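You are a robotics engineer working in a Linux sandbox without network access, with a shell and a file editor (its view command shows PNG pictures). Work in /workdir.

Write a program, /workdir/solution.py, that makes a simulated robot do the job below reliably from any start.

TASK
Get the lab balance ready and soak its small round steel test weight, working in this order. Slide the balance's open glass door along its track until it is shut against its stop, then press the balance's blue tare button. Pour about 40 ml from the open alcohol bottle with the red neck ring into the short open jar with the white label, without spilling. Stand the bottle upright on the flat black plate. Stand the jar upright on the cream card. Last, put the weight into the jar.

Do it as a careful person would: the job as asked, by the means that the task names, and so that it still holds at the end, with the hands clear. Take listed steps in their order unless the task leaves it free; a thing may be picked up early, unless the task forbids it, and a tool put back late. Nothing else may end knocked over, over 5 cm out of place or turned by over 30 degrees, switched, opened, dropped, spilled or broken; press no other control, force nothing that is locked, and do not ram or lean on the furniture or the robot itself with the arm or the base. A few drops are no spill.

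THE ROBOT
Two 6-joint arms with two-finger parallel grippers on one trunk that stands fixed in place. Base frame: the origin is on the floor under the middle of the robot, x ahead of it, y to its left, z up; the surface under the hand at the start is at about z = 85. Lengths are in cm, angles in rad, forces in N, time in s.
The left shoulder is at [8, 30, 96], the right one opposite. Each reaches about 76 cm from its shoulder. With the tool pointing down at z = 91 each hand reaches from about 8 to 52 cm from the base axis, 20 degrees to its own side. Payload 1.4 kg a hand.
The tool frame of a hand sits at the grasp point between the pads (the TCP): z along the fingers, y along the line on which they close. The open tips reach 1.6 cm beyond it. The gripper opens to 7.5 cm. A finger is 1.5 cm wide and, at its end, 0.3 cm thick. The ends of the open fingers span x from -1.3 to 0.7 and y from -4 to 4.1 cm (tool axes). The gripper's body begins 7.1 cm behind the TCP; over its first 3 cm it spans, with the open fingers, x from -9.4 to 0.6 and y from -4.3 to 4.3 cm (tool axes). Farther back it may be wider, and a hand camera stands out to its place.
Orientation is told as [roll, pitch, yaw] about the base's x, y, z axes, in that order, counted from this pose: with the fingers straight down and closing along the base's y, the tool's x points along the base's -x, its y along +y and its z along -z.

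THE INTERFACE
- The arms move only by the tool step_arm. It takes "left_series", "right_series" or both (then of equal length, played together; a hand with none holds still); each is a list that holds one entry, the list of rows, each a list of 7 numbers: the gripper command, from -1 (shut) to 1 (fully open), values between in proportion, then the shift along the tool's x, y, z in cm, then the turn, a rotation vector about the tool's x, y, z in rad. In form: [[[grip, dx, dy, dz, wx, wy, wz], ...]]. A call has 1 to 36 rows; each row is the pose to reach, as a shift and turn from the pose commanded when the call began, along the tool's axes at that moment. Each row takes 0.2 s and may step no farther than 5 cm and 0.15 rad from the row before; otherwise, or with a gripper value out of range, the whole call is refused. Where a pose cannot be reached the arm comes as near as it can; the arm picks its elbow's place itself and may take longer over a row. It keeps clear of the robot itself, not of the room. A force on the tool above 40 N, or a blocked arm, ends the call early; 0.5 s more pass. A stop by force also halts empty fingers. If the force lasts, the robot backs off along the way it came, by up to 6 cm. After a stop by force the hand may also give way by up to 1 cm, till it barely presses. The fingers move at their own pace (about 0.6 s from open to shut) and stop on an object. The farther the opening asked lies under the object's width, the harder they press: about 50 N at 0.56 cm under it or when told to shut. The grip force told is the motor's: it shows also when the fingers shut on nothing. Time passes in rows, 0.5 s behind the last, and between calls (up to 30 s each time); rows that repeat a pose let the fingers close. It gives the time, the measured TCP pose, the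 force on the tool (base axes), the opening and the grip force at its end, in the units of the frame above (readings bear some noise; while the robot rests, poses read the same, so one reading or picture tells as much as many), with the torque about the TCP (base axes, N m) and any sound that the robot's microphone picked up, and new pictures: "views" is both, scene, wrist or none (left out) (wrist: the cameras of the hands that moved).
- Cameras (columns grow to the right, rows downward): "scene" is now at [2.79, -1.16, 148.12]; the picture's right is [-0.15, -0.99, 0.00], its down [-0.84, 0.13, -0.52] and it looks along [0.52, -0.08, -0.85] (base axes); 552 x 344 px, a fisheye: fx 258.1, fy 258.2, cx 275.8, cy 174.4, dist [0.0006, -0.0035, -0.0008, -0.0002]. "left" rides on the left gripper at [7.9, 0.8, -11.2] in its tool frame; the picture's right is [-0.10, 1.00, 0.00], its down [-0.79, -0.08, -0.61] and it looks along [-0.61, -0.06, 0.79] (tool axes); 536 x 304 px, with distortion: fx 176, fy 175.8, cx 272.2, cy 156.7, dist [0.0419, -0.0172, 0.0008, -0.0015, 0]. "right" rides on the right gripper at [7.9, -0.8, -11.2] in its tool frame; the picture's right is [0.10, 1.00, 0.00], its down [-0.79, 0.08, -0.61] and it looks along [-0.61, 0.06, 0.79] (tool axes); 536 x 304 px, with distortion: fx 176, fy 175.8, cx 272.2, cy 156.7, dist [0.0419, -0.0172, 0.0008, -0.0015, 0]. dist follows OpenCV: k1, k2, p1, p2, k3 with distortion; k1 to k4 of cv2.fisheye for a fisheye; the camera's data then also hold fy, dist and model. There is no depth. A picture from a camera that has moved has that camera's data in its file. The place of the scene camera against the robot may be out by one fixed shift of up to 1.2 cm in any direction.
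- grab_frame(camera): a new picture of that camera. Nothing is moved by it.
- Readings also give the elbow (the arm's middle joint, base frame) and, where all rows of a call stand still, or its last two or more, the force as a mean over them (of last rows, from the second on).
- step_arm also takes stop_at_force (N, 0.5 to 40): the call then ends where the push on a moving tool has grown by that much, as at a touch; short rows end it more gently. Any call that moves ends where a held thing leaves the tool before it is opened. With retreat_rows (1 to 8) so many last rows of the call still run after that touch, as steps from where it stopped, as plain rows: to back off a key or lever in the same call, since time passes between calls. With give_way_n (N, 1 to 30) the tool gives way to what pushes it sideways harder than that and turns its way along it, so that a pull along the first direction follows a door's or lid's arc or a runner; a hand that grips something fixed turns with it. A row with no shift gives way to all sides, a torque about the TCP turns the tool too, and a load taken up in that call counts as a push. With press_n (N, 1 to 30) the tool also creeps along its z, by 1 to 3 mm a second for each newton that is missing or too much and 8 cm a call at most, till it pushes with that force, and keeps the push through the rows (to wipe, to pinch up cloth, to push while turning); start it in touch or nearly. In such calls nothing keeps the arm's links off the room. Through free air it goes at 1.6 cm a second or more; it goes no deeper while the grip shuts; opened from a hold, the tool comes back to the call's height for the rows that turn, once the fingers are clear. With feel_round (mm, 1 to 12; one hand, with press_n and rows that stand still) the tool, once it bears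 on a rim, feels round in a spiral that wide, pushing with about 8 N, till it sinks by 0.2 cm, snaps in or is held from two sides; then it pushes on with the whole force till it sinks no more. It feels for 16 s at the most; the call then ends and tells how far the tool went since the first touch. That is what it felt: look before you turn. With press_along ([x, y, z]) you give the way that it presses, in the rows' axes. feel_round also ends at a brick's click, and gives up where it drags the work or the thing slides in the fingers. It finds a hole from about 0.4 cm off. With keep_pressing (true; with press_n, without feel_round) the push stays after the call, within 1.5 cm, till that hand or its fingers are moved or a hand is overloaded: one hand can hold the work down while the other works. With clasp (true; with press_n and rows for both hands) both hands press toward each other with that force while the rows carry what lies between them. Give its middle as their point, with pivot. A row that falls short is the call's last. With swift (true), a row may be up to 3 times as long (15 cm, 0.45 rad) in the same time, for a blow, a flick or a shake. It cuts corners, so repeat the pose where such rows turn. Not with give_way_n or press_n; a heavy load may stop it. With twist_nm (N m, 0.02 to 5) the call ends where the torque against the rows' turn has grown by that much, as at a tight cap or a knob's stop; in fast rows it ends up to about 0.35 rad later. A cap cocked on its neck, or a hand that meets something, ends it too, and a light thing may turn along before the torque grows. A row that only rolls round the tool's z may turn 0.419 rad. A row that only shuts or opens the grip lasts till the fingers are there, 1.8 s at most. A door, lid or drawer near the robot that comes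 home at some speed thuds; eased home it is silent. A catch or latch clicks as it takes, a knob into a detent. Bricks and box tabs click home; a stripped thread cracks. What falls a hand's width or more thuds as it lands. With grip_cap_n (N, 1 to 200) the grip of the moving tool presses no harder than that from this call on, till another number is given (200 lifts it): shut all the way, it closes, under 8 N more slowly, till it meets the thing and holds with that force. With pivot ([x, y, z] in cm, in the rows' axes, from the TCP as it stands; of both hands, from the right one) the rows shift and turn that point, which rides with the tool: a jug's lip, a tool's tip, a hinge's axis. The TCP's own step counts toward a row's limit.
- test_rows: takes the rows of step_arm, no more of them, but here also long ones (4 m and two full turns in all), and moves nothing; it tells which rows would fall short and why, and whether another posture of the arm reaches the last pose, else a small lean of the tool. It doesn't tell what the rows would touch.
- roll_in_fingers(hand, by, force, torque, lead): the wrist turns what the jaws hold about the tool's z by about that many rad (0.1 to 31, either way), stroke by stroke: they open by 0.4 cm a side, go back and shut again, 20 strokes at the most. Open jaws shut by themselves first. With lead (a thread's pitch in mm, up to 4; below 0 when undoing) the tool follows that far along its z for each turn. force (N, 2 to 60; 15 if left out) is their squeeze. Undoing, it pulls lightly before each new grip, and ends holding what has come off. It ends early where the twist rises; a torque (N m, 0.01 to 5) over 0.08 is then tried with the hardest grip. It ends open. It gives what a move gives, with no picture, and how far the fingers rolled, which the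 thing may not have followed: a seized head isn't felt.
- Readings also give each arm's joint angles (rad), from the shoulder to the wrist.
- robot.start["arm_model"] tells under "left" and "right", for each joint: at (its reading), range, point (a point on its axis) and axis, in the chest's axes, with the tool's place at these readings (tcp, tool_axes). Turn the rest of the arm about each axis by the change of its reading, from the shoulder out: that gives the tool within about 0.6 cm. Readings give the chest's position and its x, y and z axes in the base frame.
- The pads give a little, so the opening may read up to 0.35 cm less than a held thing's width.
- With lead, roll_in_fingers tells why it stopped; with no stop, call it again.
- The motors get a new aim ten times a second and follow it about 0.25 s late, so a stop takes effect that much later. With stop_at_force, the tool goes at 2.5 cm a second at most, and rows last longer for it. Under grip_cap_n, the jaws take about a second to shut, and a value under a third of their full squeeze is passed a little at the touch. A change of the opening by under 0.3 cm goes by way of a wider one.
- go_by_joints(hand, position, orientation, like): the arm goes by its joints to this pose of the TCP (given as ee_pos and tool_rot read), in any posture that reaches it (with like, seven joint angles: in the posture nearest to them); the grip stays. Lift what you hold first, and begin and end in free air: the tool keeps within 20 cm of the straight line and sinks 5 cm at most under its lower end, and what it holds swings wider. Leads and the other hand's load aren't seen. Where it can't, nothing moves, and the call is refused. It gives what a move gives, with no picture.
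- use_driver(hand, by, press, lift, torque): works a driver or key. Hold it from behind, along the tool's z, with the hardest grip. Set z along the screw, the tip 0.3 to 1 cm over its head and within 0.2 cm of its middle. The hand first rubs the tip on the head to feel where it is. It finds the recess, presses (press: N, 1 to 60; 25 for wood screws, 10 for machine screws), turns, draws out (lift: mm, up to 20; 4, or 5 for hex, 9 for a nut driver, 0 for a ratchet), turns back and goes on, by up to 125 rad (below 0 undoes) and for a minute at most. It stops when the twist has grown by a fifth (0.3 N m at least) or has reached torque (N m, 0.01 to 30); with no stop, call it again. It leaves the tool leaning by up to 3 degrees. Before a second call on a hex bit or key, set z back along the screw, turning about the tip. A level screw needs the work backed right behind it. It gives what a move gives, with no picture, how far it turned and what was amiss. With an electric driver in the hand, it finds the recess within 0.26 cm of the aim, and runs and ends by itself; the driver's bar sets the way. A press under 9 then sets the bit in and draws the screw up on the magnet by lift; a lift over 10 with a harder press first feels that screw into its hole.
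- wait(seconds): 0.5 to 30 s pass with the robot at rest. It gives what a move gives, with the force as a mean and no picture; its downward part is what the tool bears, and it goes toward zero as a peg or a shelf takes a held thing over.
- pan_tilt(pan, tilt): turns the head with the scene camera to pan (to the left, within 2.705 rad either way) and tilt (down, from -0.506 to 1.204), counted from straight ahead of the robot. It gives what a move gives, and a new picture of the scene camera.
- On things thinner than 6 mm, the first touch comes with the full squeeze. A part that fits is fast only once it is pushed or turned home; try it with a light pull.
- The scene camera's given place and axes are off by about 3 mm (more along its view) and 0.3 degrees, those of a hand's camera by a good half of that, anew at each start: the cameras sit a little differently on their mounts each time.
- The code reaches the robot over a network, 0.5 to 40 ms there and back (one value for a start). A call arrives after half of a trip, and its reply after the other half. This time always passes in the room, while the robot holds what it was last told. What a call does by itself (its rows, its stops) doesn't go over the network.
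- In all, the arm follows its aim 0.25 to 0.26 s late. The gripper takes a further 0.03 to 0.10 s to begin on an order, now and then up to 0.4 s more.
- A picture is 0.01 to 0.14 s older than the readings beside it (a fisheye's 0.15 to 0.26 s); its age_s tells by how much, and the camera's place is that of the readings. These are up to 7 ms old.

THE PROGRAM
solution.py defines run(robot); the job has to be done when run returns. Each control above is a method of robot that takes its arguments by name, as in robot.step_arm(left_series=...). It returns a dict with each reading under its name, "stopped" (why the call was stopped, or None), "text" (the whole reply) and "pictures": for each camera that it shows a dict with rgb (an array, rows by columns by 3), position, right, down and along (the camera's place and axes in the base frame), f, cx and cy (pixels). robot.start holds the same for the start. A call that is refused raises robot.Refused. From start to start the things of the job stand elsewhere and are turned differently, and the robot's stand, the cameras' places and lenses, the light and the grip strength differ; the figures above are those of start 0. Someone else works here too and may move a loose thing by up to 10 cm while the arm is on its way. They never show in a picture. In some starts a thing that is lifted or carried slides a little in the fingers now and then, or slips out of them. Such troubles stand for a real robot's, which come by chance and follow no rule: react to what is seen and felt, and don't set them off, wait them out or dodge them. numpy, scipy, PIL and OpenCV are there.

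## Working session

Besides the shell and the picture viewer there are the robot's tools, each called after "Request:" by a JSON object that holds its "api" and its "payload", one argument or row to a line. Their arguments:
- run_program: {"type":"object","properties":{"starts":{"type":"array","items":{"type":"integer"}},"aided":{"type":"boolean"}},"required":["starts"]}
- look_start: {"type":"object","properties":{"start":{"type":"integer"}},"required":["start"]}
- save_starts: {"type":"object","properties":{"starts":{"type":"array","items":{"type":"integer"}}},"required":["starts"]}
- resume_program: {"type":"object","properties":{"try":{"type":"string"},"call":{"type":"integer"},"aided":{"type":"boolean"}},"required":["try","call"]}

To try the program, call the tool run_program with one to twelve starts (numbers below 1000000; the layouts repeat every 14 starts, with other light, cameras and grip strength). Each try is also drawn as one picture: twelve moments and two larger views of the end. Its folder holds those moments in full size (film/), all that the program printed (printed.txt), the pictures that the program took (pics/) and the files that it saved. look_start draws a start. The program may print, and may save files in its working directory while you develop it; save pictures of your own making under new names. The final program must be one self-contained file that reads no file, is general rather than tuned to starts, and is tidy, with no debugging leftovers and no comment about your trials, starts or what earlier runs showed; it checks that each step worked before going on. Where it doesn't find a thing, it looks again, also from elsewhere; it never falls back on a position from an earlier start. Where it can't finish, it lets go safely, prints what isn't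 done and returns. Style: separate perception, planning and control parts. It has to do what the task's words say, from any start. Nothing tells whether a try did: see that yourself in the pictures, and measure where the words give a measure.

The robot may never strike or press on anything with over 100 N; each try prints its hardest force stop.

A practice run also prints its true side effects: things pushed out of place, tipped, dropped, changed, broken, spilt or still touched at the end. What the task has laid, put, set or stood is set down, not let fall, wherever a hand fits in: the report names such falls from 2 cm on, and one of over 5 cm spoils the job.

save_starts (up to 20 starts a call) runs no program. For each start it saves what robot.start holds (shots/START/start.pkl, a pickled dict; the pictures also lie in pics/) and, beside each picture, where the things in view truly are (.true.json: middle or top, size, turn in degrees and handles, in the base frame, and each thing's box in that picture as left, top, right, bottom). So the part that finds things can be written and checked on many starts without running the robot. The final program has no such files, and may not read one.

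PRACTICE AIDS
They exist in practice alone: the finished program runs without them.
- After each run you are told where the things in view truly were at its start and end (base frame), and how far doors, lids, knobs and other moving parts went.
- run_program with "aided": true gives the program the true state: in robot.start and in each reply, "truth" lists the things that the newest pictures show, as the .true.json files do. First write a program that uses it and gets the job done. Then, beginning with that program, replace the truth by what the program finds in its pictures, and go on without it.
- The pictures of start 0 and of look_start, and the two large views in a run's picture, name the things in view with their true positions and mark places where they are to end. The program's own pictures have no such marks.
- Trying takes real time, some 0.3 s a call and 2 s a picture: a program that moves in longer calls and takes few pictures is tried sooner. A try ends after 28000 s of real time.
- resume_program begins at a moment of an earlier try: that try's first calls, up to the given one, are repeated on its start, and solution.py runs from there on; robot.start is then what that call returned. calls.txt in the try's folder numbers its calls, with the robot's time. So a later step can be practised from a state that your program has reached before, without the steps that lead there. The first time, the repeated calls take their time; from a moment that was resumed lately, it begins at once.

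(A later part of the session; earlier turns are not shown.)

```bash
cd /workdir; ls runs | tail -30; tail -60 runs/038_start4/log.txt | cut -c1-220
```

```text
035_start117
035_start118
035_start119
035_start120
035_start121
036_start149
036_start151
036_start152
036_start153
036_start154
036_start155
036_start156
036_start157
036_start158
036_start159
036_start160
036_start161
037_start154
038_start0
038_start1
038_start11
038_start13
038_start2
038_start3
038_start4
038_start5
038_start6
038_start7
038_start8
038_start9
147 stand:2376/travel/_carry L bot+79 pla+94 bal+84 bea+74 | d 0.07 0.1 | tilt 0.5 z 1.98 true 1 err [-0.08  0.03  0.08] | pla[ 0.1 -0.2]
149 stand:2376/travel/_carry L bot+82 pla+94 bal+78 bea+63 | d 0.06 0.0 | tilt 0.2 z 2.16 true 1 err [-0.16  0.07  0.16] | pla[ 0.1 -0.2]
151 stand:2376/travel/confirm L bot+76 pla+94 bal+79 bea+51 | d 0.03 0.0 | tilt 0.5 z 2.49 true 1 err [-0.15  0.03  0.19] | pla[ 0.1 -0.2]
153 stand:2376/travel/_carry L bot+74 pla+91 bal+94 bea+52 kno+96 | d 0.10 0.0 | tilt 0.2 z 2.16 true 1 err [-0.11  0.02  0.16] | pla[ 0.1 -0.2]
156 stand:2376/align/confirm L bot+73 pla+93 bal+91 bea+63 kno+87 | d 0.16 0.1 | tilt 0.2 z 2.69 true 1 err [-0.02  0.17  0.19] | pla[ 0.1 -0.2]
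156   align True [ 0.14 -0.05  0.19] [-0.2  -0.05  0.12]
159 stand:2377/set_down:2180/align L bot+77 pla+89 bal+91 bea+54 kno+92 | d 0.06 0.0 | tilt 0.2 z 1.05 true 1 err [-0.04  0.14  0.15] | pla[ 0.2 -0.2]
159   align True [ 0.   -0.09  0.05] [-0.1  -0.17 -0.24]
161 stand:2377/set_down:2183 L bot+78 pla+91 bal+89 bea+55 kno+90 | d 0.14 0.0 | tilt 0.4 z 0.43 true 1 err [-0.14  0.03  0.13] | pla[ 0.1 -0.2]
165 stand:2378/confirm L fin+95 car?99 pla+88 bot+74 bal+88 bea+53 kno+89 | d 0.12 0.0 | pla[ 0.2 -0.2] bot[-0.3  0.1]
166 stand:2361/confirm S bot+63 pla+83 jar+48 bal+92 bea+66 but+93 kno+93 | pla[ 0.2 -0.2] bot[-0.3  0.1] jar[0.2 0.1]
166   find card scene False [50.3   7.16 85.  ]   [0. 0.]
166   TAKE jar left 5.0 head 3.07 lean 50.0
168 stand:2366/holding/travel/confirm L fin+89 jar+44 car+93 pla+80 bot+67 bal+87 bea+74 kno+89 | d 0.21 0.1 | car[-0.1  0. ] pla[ 0.1 -0.2] bot[-0.3  0.1] jar[0.2 0.1]
170 stand:2366/holding/travel/confirm L fin+88 wei+84 jar+49 car+95 pla+98 bot+52 bal+84 but+70 | d 0.11 0.0 | car[0.  0.1] pla[ 0.1 -0.2] bot[-0.3  0.1] jar[0.2 0.1] wei[0.2 0.1]
172 stand:2366/holding/_grip:2150/align/confirm L fin+90 wei+73 jar+60 car+94 pla+93 bot+62 bal+83 | d 0.14 0.0 | car[-0.   0.1] pla[ 0.1 -0.2] bot[-0.3  0.1] jar[0.2 0.1] wei[0.1 0.1]
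172   align True [-0.04  0.14  0.06] [-0.04 -0.11  0.08]
175 stand:2366/holding/_grip:2153/align/confirm L fin+88 wei+73 jar+57 car+94 pla+96 bot+72 bal+70 | d 0.11 0.1 | car[-0.   0.1] pla[ 0.1 -0.2] bot[-0.3  0.1] jar[0.2 0.1] wei[0.1 0.1]
175   align True [ 0.03 -0.1  -0.09] [-0.2  -0.02 -0.23]
179 stand:2366/holding/_grip:2153/align/confirm L fin+88 wei+67 jar+57 car+91 bal?69 | d 0.09 0.0 | car[-0.   0.1] jar[0.2 0.1] wei[0.1 0.1]
183 stand:2366/holding/_grip:2153/align/confirm L fin+89 wei+66 jar+54 car+92 bal?71 | d 0.09 0.0 | car[-0.   0.1] jar[0.2 0.1] wei[0.1 0.1]
183   align True [ 0.04 -0.07  0.07] [-0.06 -0.29 -0.24]
186 stand:2366/holding/_grip:2158 L jar+57 wei+70 car+90 bal?87 | d 0.08 0.0 | tilt 0.1 z 2.05 true 0 err [ 0.22  0.08 -0.05] | car[0.  0.1] wei[0.1 0.1]
188 stand:2376/travel/_carry L jar+59 wei?51 car+92 bal+75 | d 0.06 0.0 | tilt 0.3 z 2.39 true 0 err [ 0.24 -0.06 -0.11] | car[0.  0.1]
190 stand:2376/travel/_carry L jar+56 car+97 bal+77 pla?96 bot?86 | d 0.03 0.0 | tilt 0.4 z 2.32 true 0 err [ 0.22 -0.13 -0.08] | car[0.  0.1]
192 stand:2376/travel/_carry L jar+55 car+98 pla+96 bot+73 bal+89 | d 0.05 0.0 | tilt 0.4 z 2.20 true 0 err [ 0.21 -0.05 -0.1 ] | car[-0.   0.1] pla[-0.  -0.2] bot[-0.2  0.1]
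194 stand:2376/travel/confirm L jar+62 car+97 pla+97 bot+73 bal+79 | d 0.03 0.0 | tilt 0.1 z 2.20 true 0 err [ 0.16 -0.07 -0.1 ] | car[-0.   0.1] pla[-0.1 -0.2] bot[-0.2  0.1]
196 stand:2376/travel/_carry L jar+62 car+97 pla+88 bot+71 bal+69 bea+79 | d 0.06 0.0 | tilt 0.5 z 2.26 true 1 err [ 0.14 -0.02 -0.14] | car[-0.   0.1] pla[-0.  -0.2] bot[-0.2  0.1]
198 stand:2376/travel/_carry L jar+60 car+97 pla+88 bot+72 bal+72 bea+79 | d 0.05 0.0 | tilt 0.2 z 2.31 true 0 err [ 0.1   0.   -0.09] | car[-0.   0.1] pla[-0.  -0.2] bot[-0.2  0.1]
200 stand:2376/travel/confirm L jar+58 car+97 pla+81 bot+68 bal+77 bea+83 | d 0.05 0.0 | tilt 0.5 z 2.33 true 1 err [ 0.15 -0.02 -0.17] | car[-0.   0.1] pla[-0.  -0.2] bot[-0.2  0.1]
202 stand:2376/travel/_carry L jar+54 car+96 pla+90 bot+67 bal+78 bea+72 | d 0.04 0.0 | tilt 0.1 z 2.36 true 0 err [ 0.03 -0.06 -0.04] | car[-0.1  0.1] pla[-0.  -0.2] bot[-0.2  0.1]
204 stand:2376/align/confirm L jar+54 car+98 pla+89 bot?79 bal+75 bea+66 | d 0.04 0.0 | tilt 0.4 z 2.16 true 1 err [ 0.03 -0.07 -0.14] | car[-0.1  0.1] pla[-0.  -0.2]
204   align True [ 0.1  -0.04 -0.07] [-0.35 -0.19  0.27]
207 stand:2377/set_down:2180/align L jar+56 car+98 pla+88 bot?80 bal+83 bea+66 | d 0.12 0.0 | tilt 0.4 z 0.85 true 1 err [ 0.13 -0.01 -0.15] | car[-0.1  0.1] pla[-0.  -0.2]
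207   align True [ 0.11 -0.07  0.12] [-0.37 -0.19 -0.05]
209 stand:2377/set_down:2183 L jar+54 car+96 pla+95 bot?69 bal+88 bea+75 | d 0.08 0.0 | tilt 0.3 z -0.10 true 0 err [ 0.04 -0.11 -0.2 ] | car[-0.1  0.1] pla[-0.  -0.2]
213 stand:2378/confirm L fin+97 jar+68 car+93 pla+91 bot+71 bal+75 bea+73 | d 0.06 0.0 | car[-0.1  0. ] pla[-0.1 -0.2] bot[-0.3  0. ] jar[ 0.1 -0.1]
214 holding/confirm S jar+67 car+78 bot+63 pla+87 bal+91 bea+66 but+94 kno+93 | car[-0.2  0.1] pla[-0.1 -0.1] bot[-0.3  0.1] jar[ 0.1 -0.1]
214   find weight scene False [46.99 41.42 85.  ]   [0. 0.]
214   TAKE weight left 5.0 head 15.58 lean 30.0
217 holding/travel/confirm L fin+92 wei+70 car+91 jar+67 pla+84 bot+56 bal?79 bea+75 | d 0.19 0.1 | car[-0.1  0.1] pla[-0.  -0.1] bot[-0.2  0.1] jar[ 0.1 -0.1] wei[0.  0.1]
219 holding/travel/confirm L fin+88 wei+84 car+94 jar+58 bal+84 but+79 kno+93 | d 0.14 0.1 | car[-0.1  0.1] jar[ 0.1 -0.1] wei[0.  0.1]
222 holding/_grip:2150/align/confirm L fin+96 wei+68 bal+90 but?91 kno+91 | d 0.08 0.1 | wei[0.  0.1]
222   align True [-0.02 -0.03  0.03] [-0.43  0.26 -0.15]
224 holding/_grip:2153/align/confirm L fin+95 wei+67 bal+77 but+83 kno+95 | d 0.03 0.0 | wei[0.  0.1]
224   align True [0.03 0.01 0.04] [-0.37  0.1  -0.11]
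226 holding/_grip:2153/align/confirm L fin+96 wei+71 bal+85 but?91 | d 0.03 0.0 | wei[0.  0.1]
226   align True [-0.01  0.   -0.14] [0.09 0.34 0.3 ]
232 holding/_grip:2158 L wei+84 bal+87 but+90 | d 0.03 0.1 | tilt 2.9 z 1.07 true 1 err [ 0.14  0.17 -0.03] | 
241   find weight scene True [57.85  4.07 85.  ] [57.33  3.59 86.2 ] 1.2 [0.36 0.89]
242  S jar+59 car+83 wei+41 bot+61 pla+88 bal+92 bea+65 but+94 kno+93 | car[-0.1  0.1] pla[-0.  -0.1] bot[-0.2  0. ] jar[ 0.1 -0.1] wei[1.3 0.7]
244 soak/holding/inspect_weight L fin+67 car?99 jar+46 pla+82 bot+75 bal+73 bea+62 | d 0.18 0.0 | pla[ 0.  -0.1] bot[-0.2  0. ] jar[ 0.  -0.1]
244   find weight left False [57.19  3.6  86.2 ]   [0. 0.]
246   find weight scene True [57.19  3.6  86.2 ] [54.42  2.36 86.2 ] 1.2 [0.72 1.  ]
248 soak/holding/inspect_weight L fin+76 jar+53 car+98 pla?76 bot+60 bal?81 bea?86 kno+75 | d 0.20 0.1 | car[-0.1  0. ] bot[-0.2  0. ] jar[-0.  -0.1]
248   find weight left False [54.43  2.35 86.2 ]   [0. 0.]
250   find weight scene True [54.43  2.35 86.2 ] [57.31  3.42 86.2 ] 1.2 [0.67 1.  ]
252 soak/holding/inspect_weight L fin+70 jar+50 car?99 pla+82 bot+70 bal+73 bea+74 | d 0.15 0.0 | pla[ 0.  -0.1] bot[-0.2  0. ] jar[-0.  -0.1]
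252   find weight left False [57.32  3.42 86.2 ]   [0. 0.]
254   find weight scene True [57.32  3.42 86.2 ] [54.44  2.35 86.2 ] 1.2 [0.72 1.  ]
```

```bash
cd /workdir/dev; export MALLOC_TRIM_THRESHOLD_=1000000000 MALLOC_MMAP_THRESHOLD_=1000000000; python V.py 038_start4 2 1.8 - -244 -248 -252 -242; tail -22 ../runs/038_start7/log.txt | cut -c1-200
```

```text
193 holding/travel/confirm L fin+94 car+91 jar+58 bal+77 bot+72 pla+86 | d 0.12 0.1 | car[-0.2  0. ] pla[-0.1 -0.1] bot[-0.1 -0.1] jar[-0.2 -0.1]
194 holding/travel/confirm S car+95 jar+68 bot+64 pla+89 bal+95 bea+56 but+77 kno+97 | car[-0.3  0. ] pla[-0.1 -0.1] bot[-0.2 -0. ] jar[-0.2 -0.1]
194   find weight scene False [50.99 16.89 85.  ]   [0.24 1.  ]
196 holding/travel/confirm L fin+96 wei+72 car+90 jar+55 bal?86 bot+81 pla+86 bea+83 | d 0.11 0.1 | car[-0.2  0.1] pla[-0.1 -0.1] bot[-0.2 -0. ] jar[-0.2 -0.1] wei[-0.2  0. ]
199 holding/_grip:2150/align/confirm L fin+95 wei+85 car+92 jar+56 bot+80 pla?97 bea+80 but+84 | d 0.06 0.0 | car[-0.3  0.1] bot[-0.2 -0. ] jar[-0.2 -0.1] wei[-0.2  0. ]
199   align True [-0.04 -0.02 -0.19] [ 0.    0.27 -0.08]
203 holding/_grip:2153/align/confirm L fin+96 wei+82 car+91 jar+54 bot+87 bea+72 but+89 | d 0.09 0.1 | car[-0.3  0.1] bot[-0.2 -0. ] jar[-0.2 -0.1] wei[-0.2 -0. ]
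203   align True [-0.04  0.05 -0.04] [ 0.1   0.11 -0.16]
207 holding/_grip:2153/align/confirm L fin+94 wei+84 car+92 jar+66 bea+83 | d 0.02 0.0 | car[-0.3  0.1] jar[-0.2 -0.1] wei[-0.2 -0. ]
207   align True [-0.16 -0.03 -0.02] [0.28 0.37 0.08]
210 holding/_grip:2158 L wei+81 car+93 jar+60 bea+71 | d 0.05 0.0 | tilt 0.8 z 1.03 true 1 err [-0.21  0.07  0.03] | car[-0.2  0.1] jar[-0.2 -0.1]
218   find weight scene True [52.59 -6.67 85.  ] [49.57 -8.25 86.2 ] 1.2 [0.6 1. ]
219  S wei+60 car+95 jar+68 bot+63 pla+88 bal+95 bea+58 but+94 kno+97 | car[-0.3  0.1] pla[-0.1 -0. ] bot[-0.2 -0. ] jar[-0.2 -0.1] wei[-1.5 -0.7]
221 soak/holding/inspect_weight L fin+74 wei+34 car+97 jar+58 bot+79 pla+85 bal+82 | d 0.11 0.1 | car[-0.3  0.1] pla[-0.1 -0.1] bot[-0.2 -0. ] jar[-0.2 -0.1] wei[-1.3 -0.6]
221   find weight left False [49.8  -8.08 86.2 ]   [0.36 1.  ]
223   find weight scene True [49.8  -8.08 86.2 ] [49.61 -8.13 86.2 ] 1.2 [0.65 1.  ]
225 soak/holding/inspect_weight L fin+74 wei+42 car+94 jar+60 bot+78 pla+83 bal+83 | d 0.09 0.0 | car[-0.3  0. ] pla[-0.1 -0.1] bot[-0.2 -0. ] jar[-0.2 -0.1] wei[-1.6 -0.7]
225   find weight left False [49.51 -8.19 86.2 ]   [0.31 1.  ]
227   find weight scene True [49.51 -8.19 86.2 ] [49.53 -8.29 86.2 ] 1.2 [0.57 1.  ]
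229 soak/holding/inspect_weight L fin+75 wei+43 car+93 jar+61 bot+81 pla+82 bal+81 | d 0.09 0.0 | car[-0.3  0. ] pla[-0.1 -0.1] bot[-0.2 -0. ] jar[-0.2 -0.1] wei[-1.6 -0.8]
229   find weight left False [49.47 -8.3  86.2 ]   [0.22 1.  ]
231   find weight scene True [49.47 -8.3  86.2 ] [50.49 -8.66 86.2 ] 1.2 [0.51 1.  ]
```

View /tmp/v.png

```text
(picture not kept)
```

```bash
cd /workdir; cat src/2b_plan.py
```

```text
OPEN = 7.5
# How each thing is taken: the opening, the leans to try with what each costs, and the approach's length.
GRIPS = {
    "bottle": (OPEN, {68: 0.0, 62: 0.3, 74: 0.5}, 7.0),
    "jar": (OPEN, {50: 0.0, 58: 0.1, 61: 0.3, 40: 0.4, 66: 1.2}, 7.0),
    "weight": (5.0, {30: 0.0, 22: 0.2, 38: 0.1, 44: 0.3, 50: 0.6, 56: 1.2}, 4.5),
}
HEAD_PINCH, BODY_PINCH = np.array([0.15, 0.0, 1.2]), np.array([0.0, 0.0, 0.9])
KNOB_BY_FINGERS = np.array([-0.3, 0.0, 0.85])

Grasp = namedtuple("Grasp", "score side foot near pose")
Placing = namedtuple("Placing", "score heading")
Resting = namedtuple("Resting", "score spot R")
Reach = namedtuple("Reach", "score side R")


def grasp_pose(name, foot, heading, lean):
    R = aim(heading, lean)
    if name == "weight":
        return Pose(foot + UP * WEIGHT_HEAD - R @ HEAD_PINCH, R)
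    height = max(6.8 if name == "bottle" else 4.6, 3.9 - (R @ CAMERA_STALK[-1][:3])[2])
    return Pose(foot + UP * height + 0.2 * compass(heading), R)


def side_grasp_pose(weight, turn, lean, cant):
    """The fingers round the body of the lying weight: leaning along its axis, and canted about it."""
    axis = weight.R[:, 2]
    R = rot(axis * cant) @ aim(bearing(axis) + turn, lean)
    return Pose(weight.p + WEIGHT_MIDDLE * axis - R @ BODY_PINCH, R)


def near_look_pose(point, R):
    return Pose(point + 2 * UP - 7 * R[:, 2], R)


def backed_off(name, pose):
    """The pose from which the fingers slide round a thing, or to which they leave it."""
    fingers = pose.R[:, 2]
    return shifted(pose, -GRIPS[name][2] * (fingers if name == "weight" else unit(level(fingers)) - 0.1 * UP))


def behind_knob(balance, R, gap, out=0.0):
    """The pose in which the side of the shut fingers touches the back of the knob."""
    return Pose(balance.knob(gap) + balance.axes @ (-1.05, out, 0) - R @ KNOB_BY_FINGERS, R)


def over_button(balance, R, height):
    """The pose that has the leading corner of the shut fingertips this high over the button's middle."""
    normal = balance.axes @ Balance.PANEL_NORMAL
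    corner = np.array([np.clip(-2.5 * R[:, 0] @ normal, -0.55, 0.55), 0, 1.55])
    return Pose(balance.place(Balance.BUTTON) + height * normal - R @ corner, R)


class Pour(namedtuple("Pour", "score heading way lift")):
    """Tipping the bottle along the level direction way, its lip ending lift above the jar's mouth."""

    def pose(self, hold, jar, tilt):
        upright, degrees = hold.upright(self.heading), np.asarray(tilt) / DEG
        lip = hold.foot + SHAPES["bottle"].height * hold.axis + LIP_RADIUS * upright.T @ self.way
        back = np.interp(degrees, (0, 30, 55, 70), (8.0, 5.0, 1.8, 0.6))
        above = (np.interp(degrees, (0, 30, 55, 70, 78), (6.2, 6.2, 2.8, 0.7, 0))
                 + np.interp(degrees, (0, 55), (0, self.lift)))
        place = jar + UP * (SHAPES["jar"].height + above[..., None]) - self.way * back[..., None]
        R = rot(np.asarray(tilt)[..., None] * np.cross(UP, self.way)) @ upright
        return Pose(place - R @ lip, R)


class Dip(namedtuple("Dip", "score R")):
    """Lowering the held weight through the jar's mouth with these tool axes."""

    def poses(self, hold, jar):
        """The pose just above the mouth, and the deepest one at which the fingers can still let go."""
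        depth, mouth = mouth_fit(hold, WIDTHS["weight"] + 0.3, self.R, MOUTH_RADIUS - 0.45)
        deep = Pose(jar + UP * SHAPES["jar"].height - mouth, self.R)
        return shifted(deep, UP * (depth + 1.5)), deep


def best_of(options):
    options = [option for option in options if option is not None]
    return max(options, key=lambda option: option.score) if options else None


def parked(kinematics):
    """Where a hand waits: beside its shoulder, out of the other's way and of the head's view."""
    heading = 60 * DEG * np.sign(kinematics.base[1])
    return Pose(level(kinematics.base) + 24 * compass(heading) + UP * (BENCH + 16), aim(heading, 28 * DEG))


def sweep(kinematics, a, b):
    """A path from a to b that swings about the shoulder."""
    base = level(kinematics.base)
    first, turn = bearing(a.p - base), wrap(bearing(b.p - base) - bearing(a.p - base))
    back, radii = rot(-UP * turn), norm(level(np.array([a.p, b.p]) - base))
    straight = through(a, Pose(base + back @ (b.p - base), back @ b.R))
    s = np.linspace(0, 1, max(len(straight.p), int(abs(turn) * max(*radii, 20) / 1.5) + 2))
    radius = np.interp(s, (0, 1), radii)
    points = np.stack([base[0] + radius * np.cos(first + s * turn), base[1] + radius * np.sin(first + s * turn),
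                       a.p[2] + s * (b.p[2] - a.p[2])], -1)
    return Pose(points, rot(s[:, None] * turn * UP) @ rot(s[:, None] * rotvec(back @ b.R @ a.R.T)) @ a.R)


def by_joints(kinematics, a, b):
    """A path from a to b on which all joints turn evenly."""
    first, last = kinematics.joints(a), kinematics.joints(b)
    angles = np.linspace(first, last, int(abs(last - first).max() / 0.1) + 2)
    return through(a, *[kinematics.forward(q)[0] for q in angles[1:-1]], b)


class Planner:
    """Chooses hands, poses and paths that are in reach and clear of what the world holds."""

    def __init__(self, world):
        self.world, self.kinematics = world, world.kinematics

    def slack(self, side, path):
        return self.kinematics[side].posture(path, self.world.offsets[side])[0].min()

    def room(self, side, path, opening, hold=None, skip=()):
        """The room at each pose of a path, in cm; a joint near its end counts as little room."""
        balls = hand_balls(opening)
        if hold is not None:
            balls, skip = np.vstack([balls, hold.balls()]), skip + (hold.name,)
        slack, links = self.kinematics[side].posture(path, self.world.offsets[side])
        points = np.concatenate([path.p[:, None] + np.einsum("nij,kj->nki", path.R, balls[:, :3]), links], 1)
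        radii = np.r_[balls[:, 3], np.full(links.shape[1], LINK_RADIUS)]
        known = np.minimum(self.world.distance(points, skip), points[..., 2] - BENCH + 1.0) - radii
        # The clutter also holds the room that is merely hidden, so it may be grazed as a last resort.
        clutter = self.world.clutter.distance(points) - radii
        return np.minimum(np.minimum(known, np.maximum(clutter, 0.7 + 0.2 * clutter)).min(1), (slack - 0.03) * 25)

    def headings(self, side, point, span, step):
        """Headings round the straight one from the shoulder, each with its offset in degrees."""
        straight = self.kinematics[side].heading_to(point)
        return [(straight + offset * DEG, abs(offset)) for offset in range(-span, span + 1, step)]

    def lookouts(self, side, point):
        """Poses in free air from which the hand's camera looks over the bench toward a point."""
        base, straight = level(self.kinematics[side].base), self.kinematics[side].heading_to(point)
        for turn, reach, lean, height in ((0, 30, 28, 17), (-8, 36, 42, 20), (12, 27, 22, 15), (-18, 27, 32, 18),
                                          (6, 23, 15, 14), (20, 33, 38, 22)):
            heading = straight + turn * DEG
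            pose = Pose(base + reach * compass(heading) + UP * (BENCH + height), aim(heading, lean * DEG))
            if self.room(side, through(pose, pose), OPEN).min() > 2.5:
                yield pose

    def escape(self, side, start, opening, hold=None):
        """The end of the short straight move, backward or upward, that gains most room."""
        def worth(end):
            room = self.room(side, through(start, end, spacing=1.5), opening, hold)
            return room.min() + 0.3 * min(room[-1], 4)

        back = bearing(-start.R[:, 2])
        return max((shifted(start, 6 * unit(compass(back + turn * DEG) + rise * UP))
                    for rise, turn in product((0.2, 0.8, 5), (0, -35, 35, -70, 70))), key=worth)

    def _detour(self, side, pose, height, reach, style):
        base = level(self.kinematics[side].base)
        out = level(pose.p - base)
        far = base + unit(out) * min(norm(out), reach) + UP * max(pose.p[2], height)
        R = aim(bearing(out), 55 * DEG) if style == "straighten" else pose.R
        corner = level(far) + UP * pose.p[2] if style == "back" else level(pose.p) + UP * far[2]
        return [pose] + ([Pose(corner, pose.R)] if style in ("back", "up") else []) + [Pose(far, R)]

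    def _low_route(self, side, start, goal, opening, hold):
        """The least hazardous way to carry a thing just over the bench, round what stands there; or None."""
        ends, base = np.array([hold.spot(start), hold.spot(goal)]), self.kinematics[side].base
        length = norm(ends[1] - ends[0])
        spots = np.vstack([ends, bench_grid(ends.mean(0), length / 2 + 12, 1.5)])
        away, swept = norm(spots[:, None] - ends), wrap(bearing((spots - base).T) - bearing(ends[0] - base))
        twist = rotvec(rot(-swept[1] * UP) @ goal.R @ start.R.T)
        R = rot(np.outer(swept, UP)) @ rot(np.outer(away[:, 0] / (away.sum(1) + 1e-9), twist)) @ start.R
        poses = hold.over(spots + CARRYING_HEIGHTS[hold.name] * UP, R)
        room = self.room(side, poses, opening, hold)
        if length < 3 or room[:2].min() < 0.3:
            return None
        prices = self.world.hazard(spots) + 2 * np.maximum(3 - room, 0)
        prices[room < np.minimum(2.5, (room[:2] + 0.2 * away).min(1)) - 0.3] = np.inf
        links = KDTree(spots).sparse_distance_matrix(KDTree(spots), 3.4, output_type="coo_matrix")
        links.data = (links.data + 0.05) * (prices[links.row] + prices[links.col])
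        costs, onward = dijkstra(links, indices=1, return_predecessors=True)
        if costs[0] == np.inf:
            return None
        nodes = [0]
        while nodes[-1] != 1:
            nodes.append(onward[nodes[-1]])
        path = through(start, *[at(poses, node) for node in nodes], goal)
        room = self.room(side, path, opening, hold)
        return path if room.min() > min(0.6, room[0] - 0.2, room[-1] - 0.2) else None

    def route(self, side, start, goal, opening, hold=None, lowest=0.0):
        """The cheapest path with room to spare, or None. A held thing stays upright, and low where it can."""
        if hold is None:
            heights, styles = BENCH + np.array([0, 12, 17, 22]), ("slant", "up", "back", "straighten")
        elif (low := self._low_route(side, start, goal, opening, hold)) is not None:
            return low
        else:
            under = (hold.balls()[:, :3] @ start.R[2]).min()
            heights, styles = BENCH - under + np.array([CARRYING_HEIGHTS[hold.name], 6, 11.2, 16]), ("up", "back")
        options = []
        for height, reach, first, last in product(heights, (99, 58, 50, 42, 34, 26), styles, styles):
            out = self._detour(side, start, max(height, lowest), reach, first)
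            back = self._detour(side, goal, max(height, lowest), reach, last)[::-1]
            corners = np.array([pose.p for pose in out + back])
            prices = self.world.hazard((corners[1:] + corners[:-1]) / 2 + under * UP) if hold else 1
            cost = (prices * norm(np.diff(corners, axis=0))).sum() + 6 * [first, last].count("straighten")
            options.append((round(cost, 2), out, back))
        best, tried = (-np.inf, None), set()
        for cost, out, back in sorted(options, key=lambda option: option[0]):
            key = tuple(np.round([pose.p for pose in out + back], 1).ravel()) + (cost,)
            if key in tried:
                continue
            tried.add(key)
            middle = sweep(self.kinematics[side], out[-1], back[0])
            if self.slack(side, middle) < 0.05 and (hold is None or hold.name == "weight"):
                middle = by_joints(self.kinematics[side], out[-1], back[0])
            parts = [through(*out), middle, through(*back)]
            path = Pose(np.concatenate([x.p for x in parts]), np.concatenate([x.R for x in parts]))
            room, gone = self.room(side, path, opening, hold), lengths_along(path)
            wanted = np.minimum(2.5, np.minimum(room[0] + 0.2 * gone, room[-1] + 0.2 * (gone[-1] - gone)) - 0.3)
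            spare = (room - wanted).min()
            if spare >= 0:
                return path
            if spare > best[0] and room.min() > min(0.6, room[0] - 0.2, room[-1] - 0.2):
                best = (spare, path)
        return best[1]

    def door(self):
        """The hand and tool axes with which to push the door shut by its knob."""
        balance, options = self.world.balance, []
        for side, offset, lean in product(SIDES, range(-35, 36, 5), (70, 78, 86, 94)):
            R = aim(bearing(-balance.axes[:, 1]) + offset * DEG, lean * DEG)
            corners = (balance.gap + 1.5, 6), (balance.gap + 1.5, 0), (-2, 0), (0, 6)
            path = through(*[behind_knob(balance, R, gap, out) for gap, out in corners], spacing=3)
            room = self.room(side, shifted(path, 1.5 * balance.axes[:, 1]), 3.0, skip=("knob",)).min()
            reach = (self.slack(side, shifted(path, -0.6 * balance.axes[:, 1])) - 0.03) * 25
            if min(room, reach) > 0.5:
                options.append(Reach(min(room, 1.5) + min(reach / 2, 3) - abs(offset) / 12 - abs(lean - 78) / 40,
                                     side, R))
        return best_of(options)

    def button(self):
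        """The hand and tool axes with which to press the tare button with shut fingertips."""
        balance, options = self.world.balance, []
        normal = balance.axes @ Balance.PANEL_NORMAL
        for side in SIDES:
            for (heading, offset), lean, roll in product(self.headings(side, balance.place(Balance.BUTTON), 45, 15),
                                                         range(20, 71, 5), (0, -40, 40, -80, 80)):
                R = aim(heading, lean * DEG, roll * DEG)
                path = through(over_button(balance, R, 4), over_button(balance, R, 0), spacing=4)
                slack = self.slack(side, shifted(path, -1.5 * normal))
                if slack > 0.12:
                    room = self.room(side, shifted(path, 2 * normal), 0.0).min()
                    around = self.room(side, path, 3.0, skip=("balance",)).min()
                    slant = np.arccos(-R[:, 2] @ normal) / DEG
                    if min(room, around) > 0.7:
                        options.append(Reach(min(room, 1.6) + min(around, 3) + min(slack * 6, 2) - slant / 20
                                             - abs(roll) / 80 - offset / 90, side, R))
        return best_of(options)

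    def near_look(self, point):
        """The hand and tool axes with which to see a point on the bench from near by."""
        options = []
        for side, lean in product(SIDES, (40, 50, 58)):
            for heading, offset in self.headings(side, point, 45, 15):
                pose = near_look_pose(point, aim(heading, lean * DEG))
                room = self.room(side, through(pose, pose), OPEN).min()
                if room > 1:
                    options.append(Reach(min(room, 2.5) - offset / 60 - lean / 60
                                         - norm(point - self.kinematics[side].base) / 20, side, pose.R))
        return best_of(options)

    def _grasp(self, side, name, poses):
        """The best of these (pose, cost) for taking a thing."""
        options = []
        for pose, cost in poses:
            path = through(backed_off(name, pose), pose, shifted(pose, 2.5 * UP), spacing=2.5)
            room = self.room(side, path, GRIPS[name][0], skip=(name,)).min()
            if room > 0.3:
                options.append(Grasp(min(room, 2.5) - cost, side, self.world.things[name].p, at(path, 0), pose))
        return best_of(options)

    def _grasps(self, side, name):
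        """For each way of holding a thing, the best grasp by this hand and what that way costs."""
        thing = self.world.things[name]
        if lies(thing):
            for turn, lean in product((0, np.pi), range(-35, 56, 5)):
                yield self._grasp(side, name, [(side_grasp_pose(thing, turn, lean * DEG, cant * DEG), abs(cant) / 40)
                                               for cant in (0, -8, 8)]), 0.0
        else:
            for lean, cost in GRIPS[name][1].items():
                yield self._grasp(side, name, [(grasp_pose(name, thing.p, heading, lean * DEG), offset / 60)
                                               for heading, offset in self.headings(side, thing.p, 48, 8)]), cost

    def take(self, name, uses):
        """The best grasp of a thing after which each of uses(planner, side, hold) still has a plan."""
        options = []
        for side in SIDES:
            for grasp, cost in self._grasps(side, name):
                if grasp is not None:
                    plans = [use(self, side, Hold.of(name, self.world.things[name], grasp.pose)) for use in uses]
                    if all(plans):
                        scores = [grasp.score] + [plan.score for plan in plans]
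                        options.append(grasp._replace(score=min(scores) + np.mean(scores) - 2 * cost))
        return best_of(options)

    def righting(self, side, hold):
        """Where and how to set the held weight down so nearly upright that it comes to rest on its foot.

        If the hold does not allow that, it is laid down with its head toward the shoulder for a better one.
        """
        spots, base, options = self.world.free_spots("weight"), self.kinematics[side].base, []
        ways = 0.4 * norm(spots - self.world.things["weight"].p) + norm(spots - base)
        tilts = np.r_[-98:-81:8, -28:29:7, 82:99:8]
        for spot in spots[np.argsort(ways)[:3]]:
            uprights = [hold.upright(heading) for heading, _ in self.headings(side, spot, 105, 15)]
            poses = hold.over(spot, np.vstack([rot(np.outer(tilts * DEG, R[:, 1])) @ R for R in uprights]))
            rooms = np.minimum(*(self.room(side, shifted(poses, lift * UP), GRIPS["weight"][0], skip=("weight",))
                                 for lift in (0, 4)))
            axes = poses.R @ hold.axis
            costs = np.where(axes[:, 2] > 0.5, 11 * (1 - axes[:, 2]),
                             4 + 2 * axes @ unit(level(spot - base)) + 3 * abs(axes[:, 2]))
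            options += [Resting(min(room, 2) - cost, spot, R)
                        for room, cost, R in zip(rooms, costs, poses.R) if room > 0.8]
        return best_of(options)

    def fetching(self, side, hold):
        """Where and how to stand the held thing so that it is within easier reach of both hands."""
        spots = self.world.free_spots(hold.name)
        farther = np.max([norm(spots - kinematics.base) for kinematics in self.kinematics.values()], 0)
        for spot in spots[np.argsort(farther)[:12]]:
            plan = self._standing(side, hold, spot)
            if plan is not None:
                return Resting(plan.score, spot, hold.upright(plan.heading))
        return None

    def placing(self, side, hold):
        """How this hand can stand the held thing on its support."""
        return self._standing(side, hold, self.world.top(SUPPORTS[hold.name]))

    def _standing(self, side, hold, foot):
        """The best heading for this hand to stand the held thing on a point and leave it."""
        options = []
        for heading, offset in self.headings(side, foot, 48, 8):
            pose = hold.standing(foot, heading)
            path = through(shifted(pose, 2 * UP), pose, backed_off(hold.name, pose), spacing=2.5)
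            room = min(self.room(side, path, GRIPS[hold.name][0], skip=(hold.name,)).min(),
                       self.room(side, at(path, slice(1)), GRIPS[hold.name][0], hold).min() + 0.5)
            if room > 0.3:
                options.append(Placing(min(room, 2.5) - offset / 60, heading))
        return best_of(options)

    def dipping(self, side, hold):
        """The best way for this hand to lower the held weight into the jar."""
        jar, options = self.world.things["jar"].p, []
        for heading, offset in self.headings(side, jar, 40, 8):
            dip = Dip(0, hold.upright(heading))
            room = self.room(side, through(*dip.poses(hold, jar), spacing=3.5), 3.0, hold, skip=("jar",)).min()
            if room > 0.3:
                options.append(dip._replace(score=min(room, 2.5) - offset / 60))
        return best_of(options)

    def beside_jar(self, side, hold, start, R):
        """The pose with these tool axes to which the held weight is best brought before it goes over the rim."""
        spots = self.world.things["jar"].p + circle(7.5, 0)
        poses = hold.over(spots + CARRYING_HEIGHTS["weight"] * UP, np.tile(R, (len(spots), 1, 1)))
        costs = 3 * self.world.hazard(spots) + norm(spots - hold.spot(start))
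        for rise in (0, 5, 10):
            costs[self.room(side, shifted(poses, rise * UP), WIDTHS["weight"], hold) < 2.25] = np.inf
        return at(poses, costs.argmin()) if costs.min() < np.inf else None

    def pour(self, side, hold):
        """The best way to tip the held bottle over the jar, with the stream clear of the fingers."""
        jar, bottle = self.world.things["jar"].p, self.world.things["bottle"].p
        tilts, options = np.array([0, 15, 30, 45, 55, 65, 72, 80, 86]) * DEG, []
        for (heading, offset), turn, forward in product(self.headings(side, jar, 75, 15), (-1, 1), (25, 35, 45)):
            for lift in (1.8, 2.3, 2.8, 3.3, 3.8):
                plan = Pour(0, heading, compass(heading + turn * (90 - forward) * DEG), lift)
                path = plan.pose(hold, jar, tilts)
                slack = self.slack(side, path)
                if slack < 0.12:
                    break
                if self.room(side, path, 6.2, hold).min() > 0.8:
                    room = self.room(side, path, 6.2, hold, skip=("jar",)).min()
                    spot = hold.spot(at(path, 0))
                    carrying = self.world.hazard(spot) / 12 + (norm(spot - bottle) - norm(jar - bottle)) / 22
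                    options.append(plan._replace(score=min(room, 2.5) + min(slack * 4, 1.2) - 1.2 - (offset / 75) ** 2
                                                 - (lift - 1.8) / 2 - max(0, 40 - forward) / 25 - carrying))
                    break
        return best_of(options)
```

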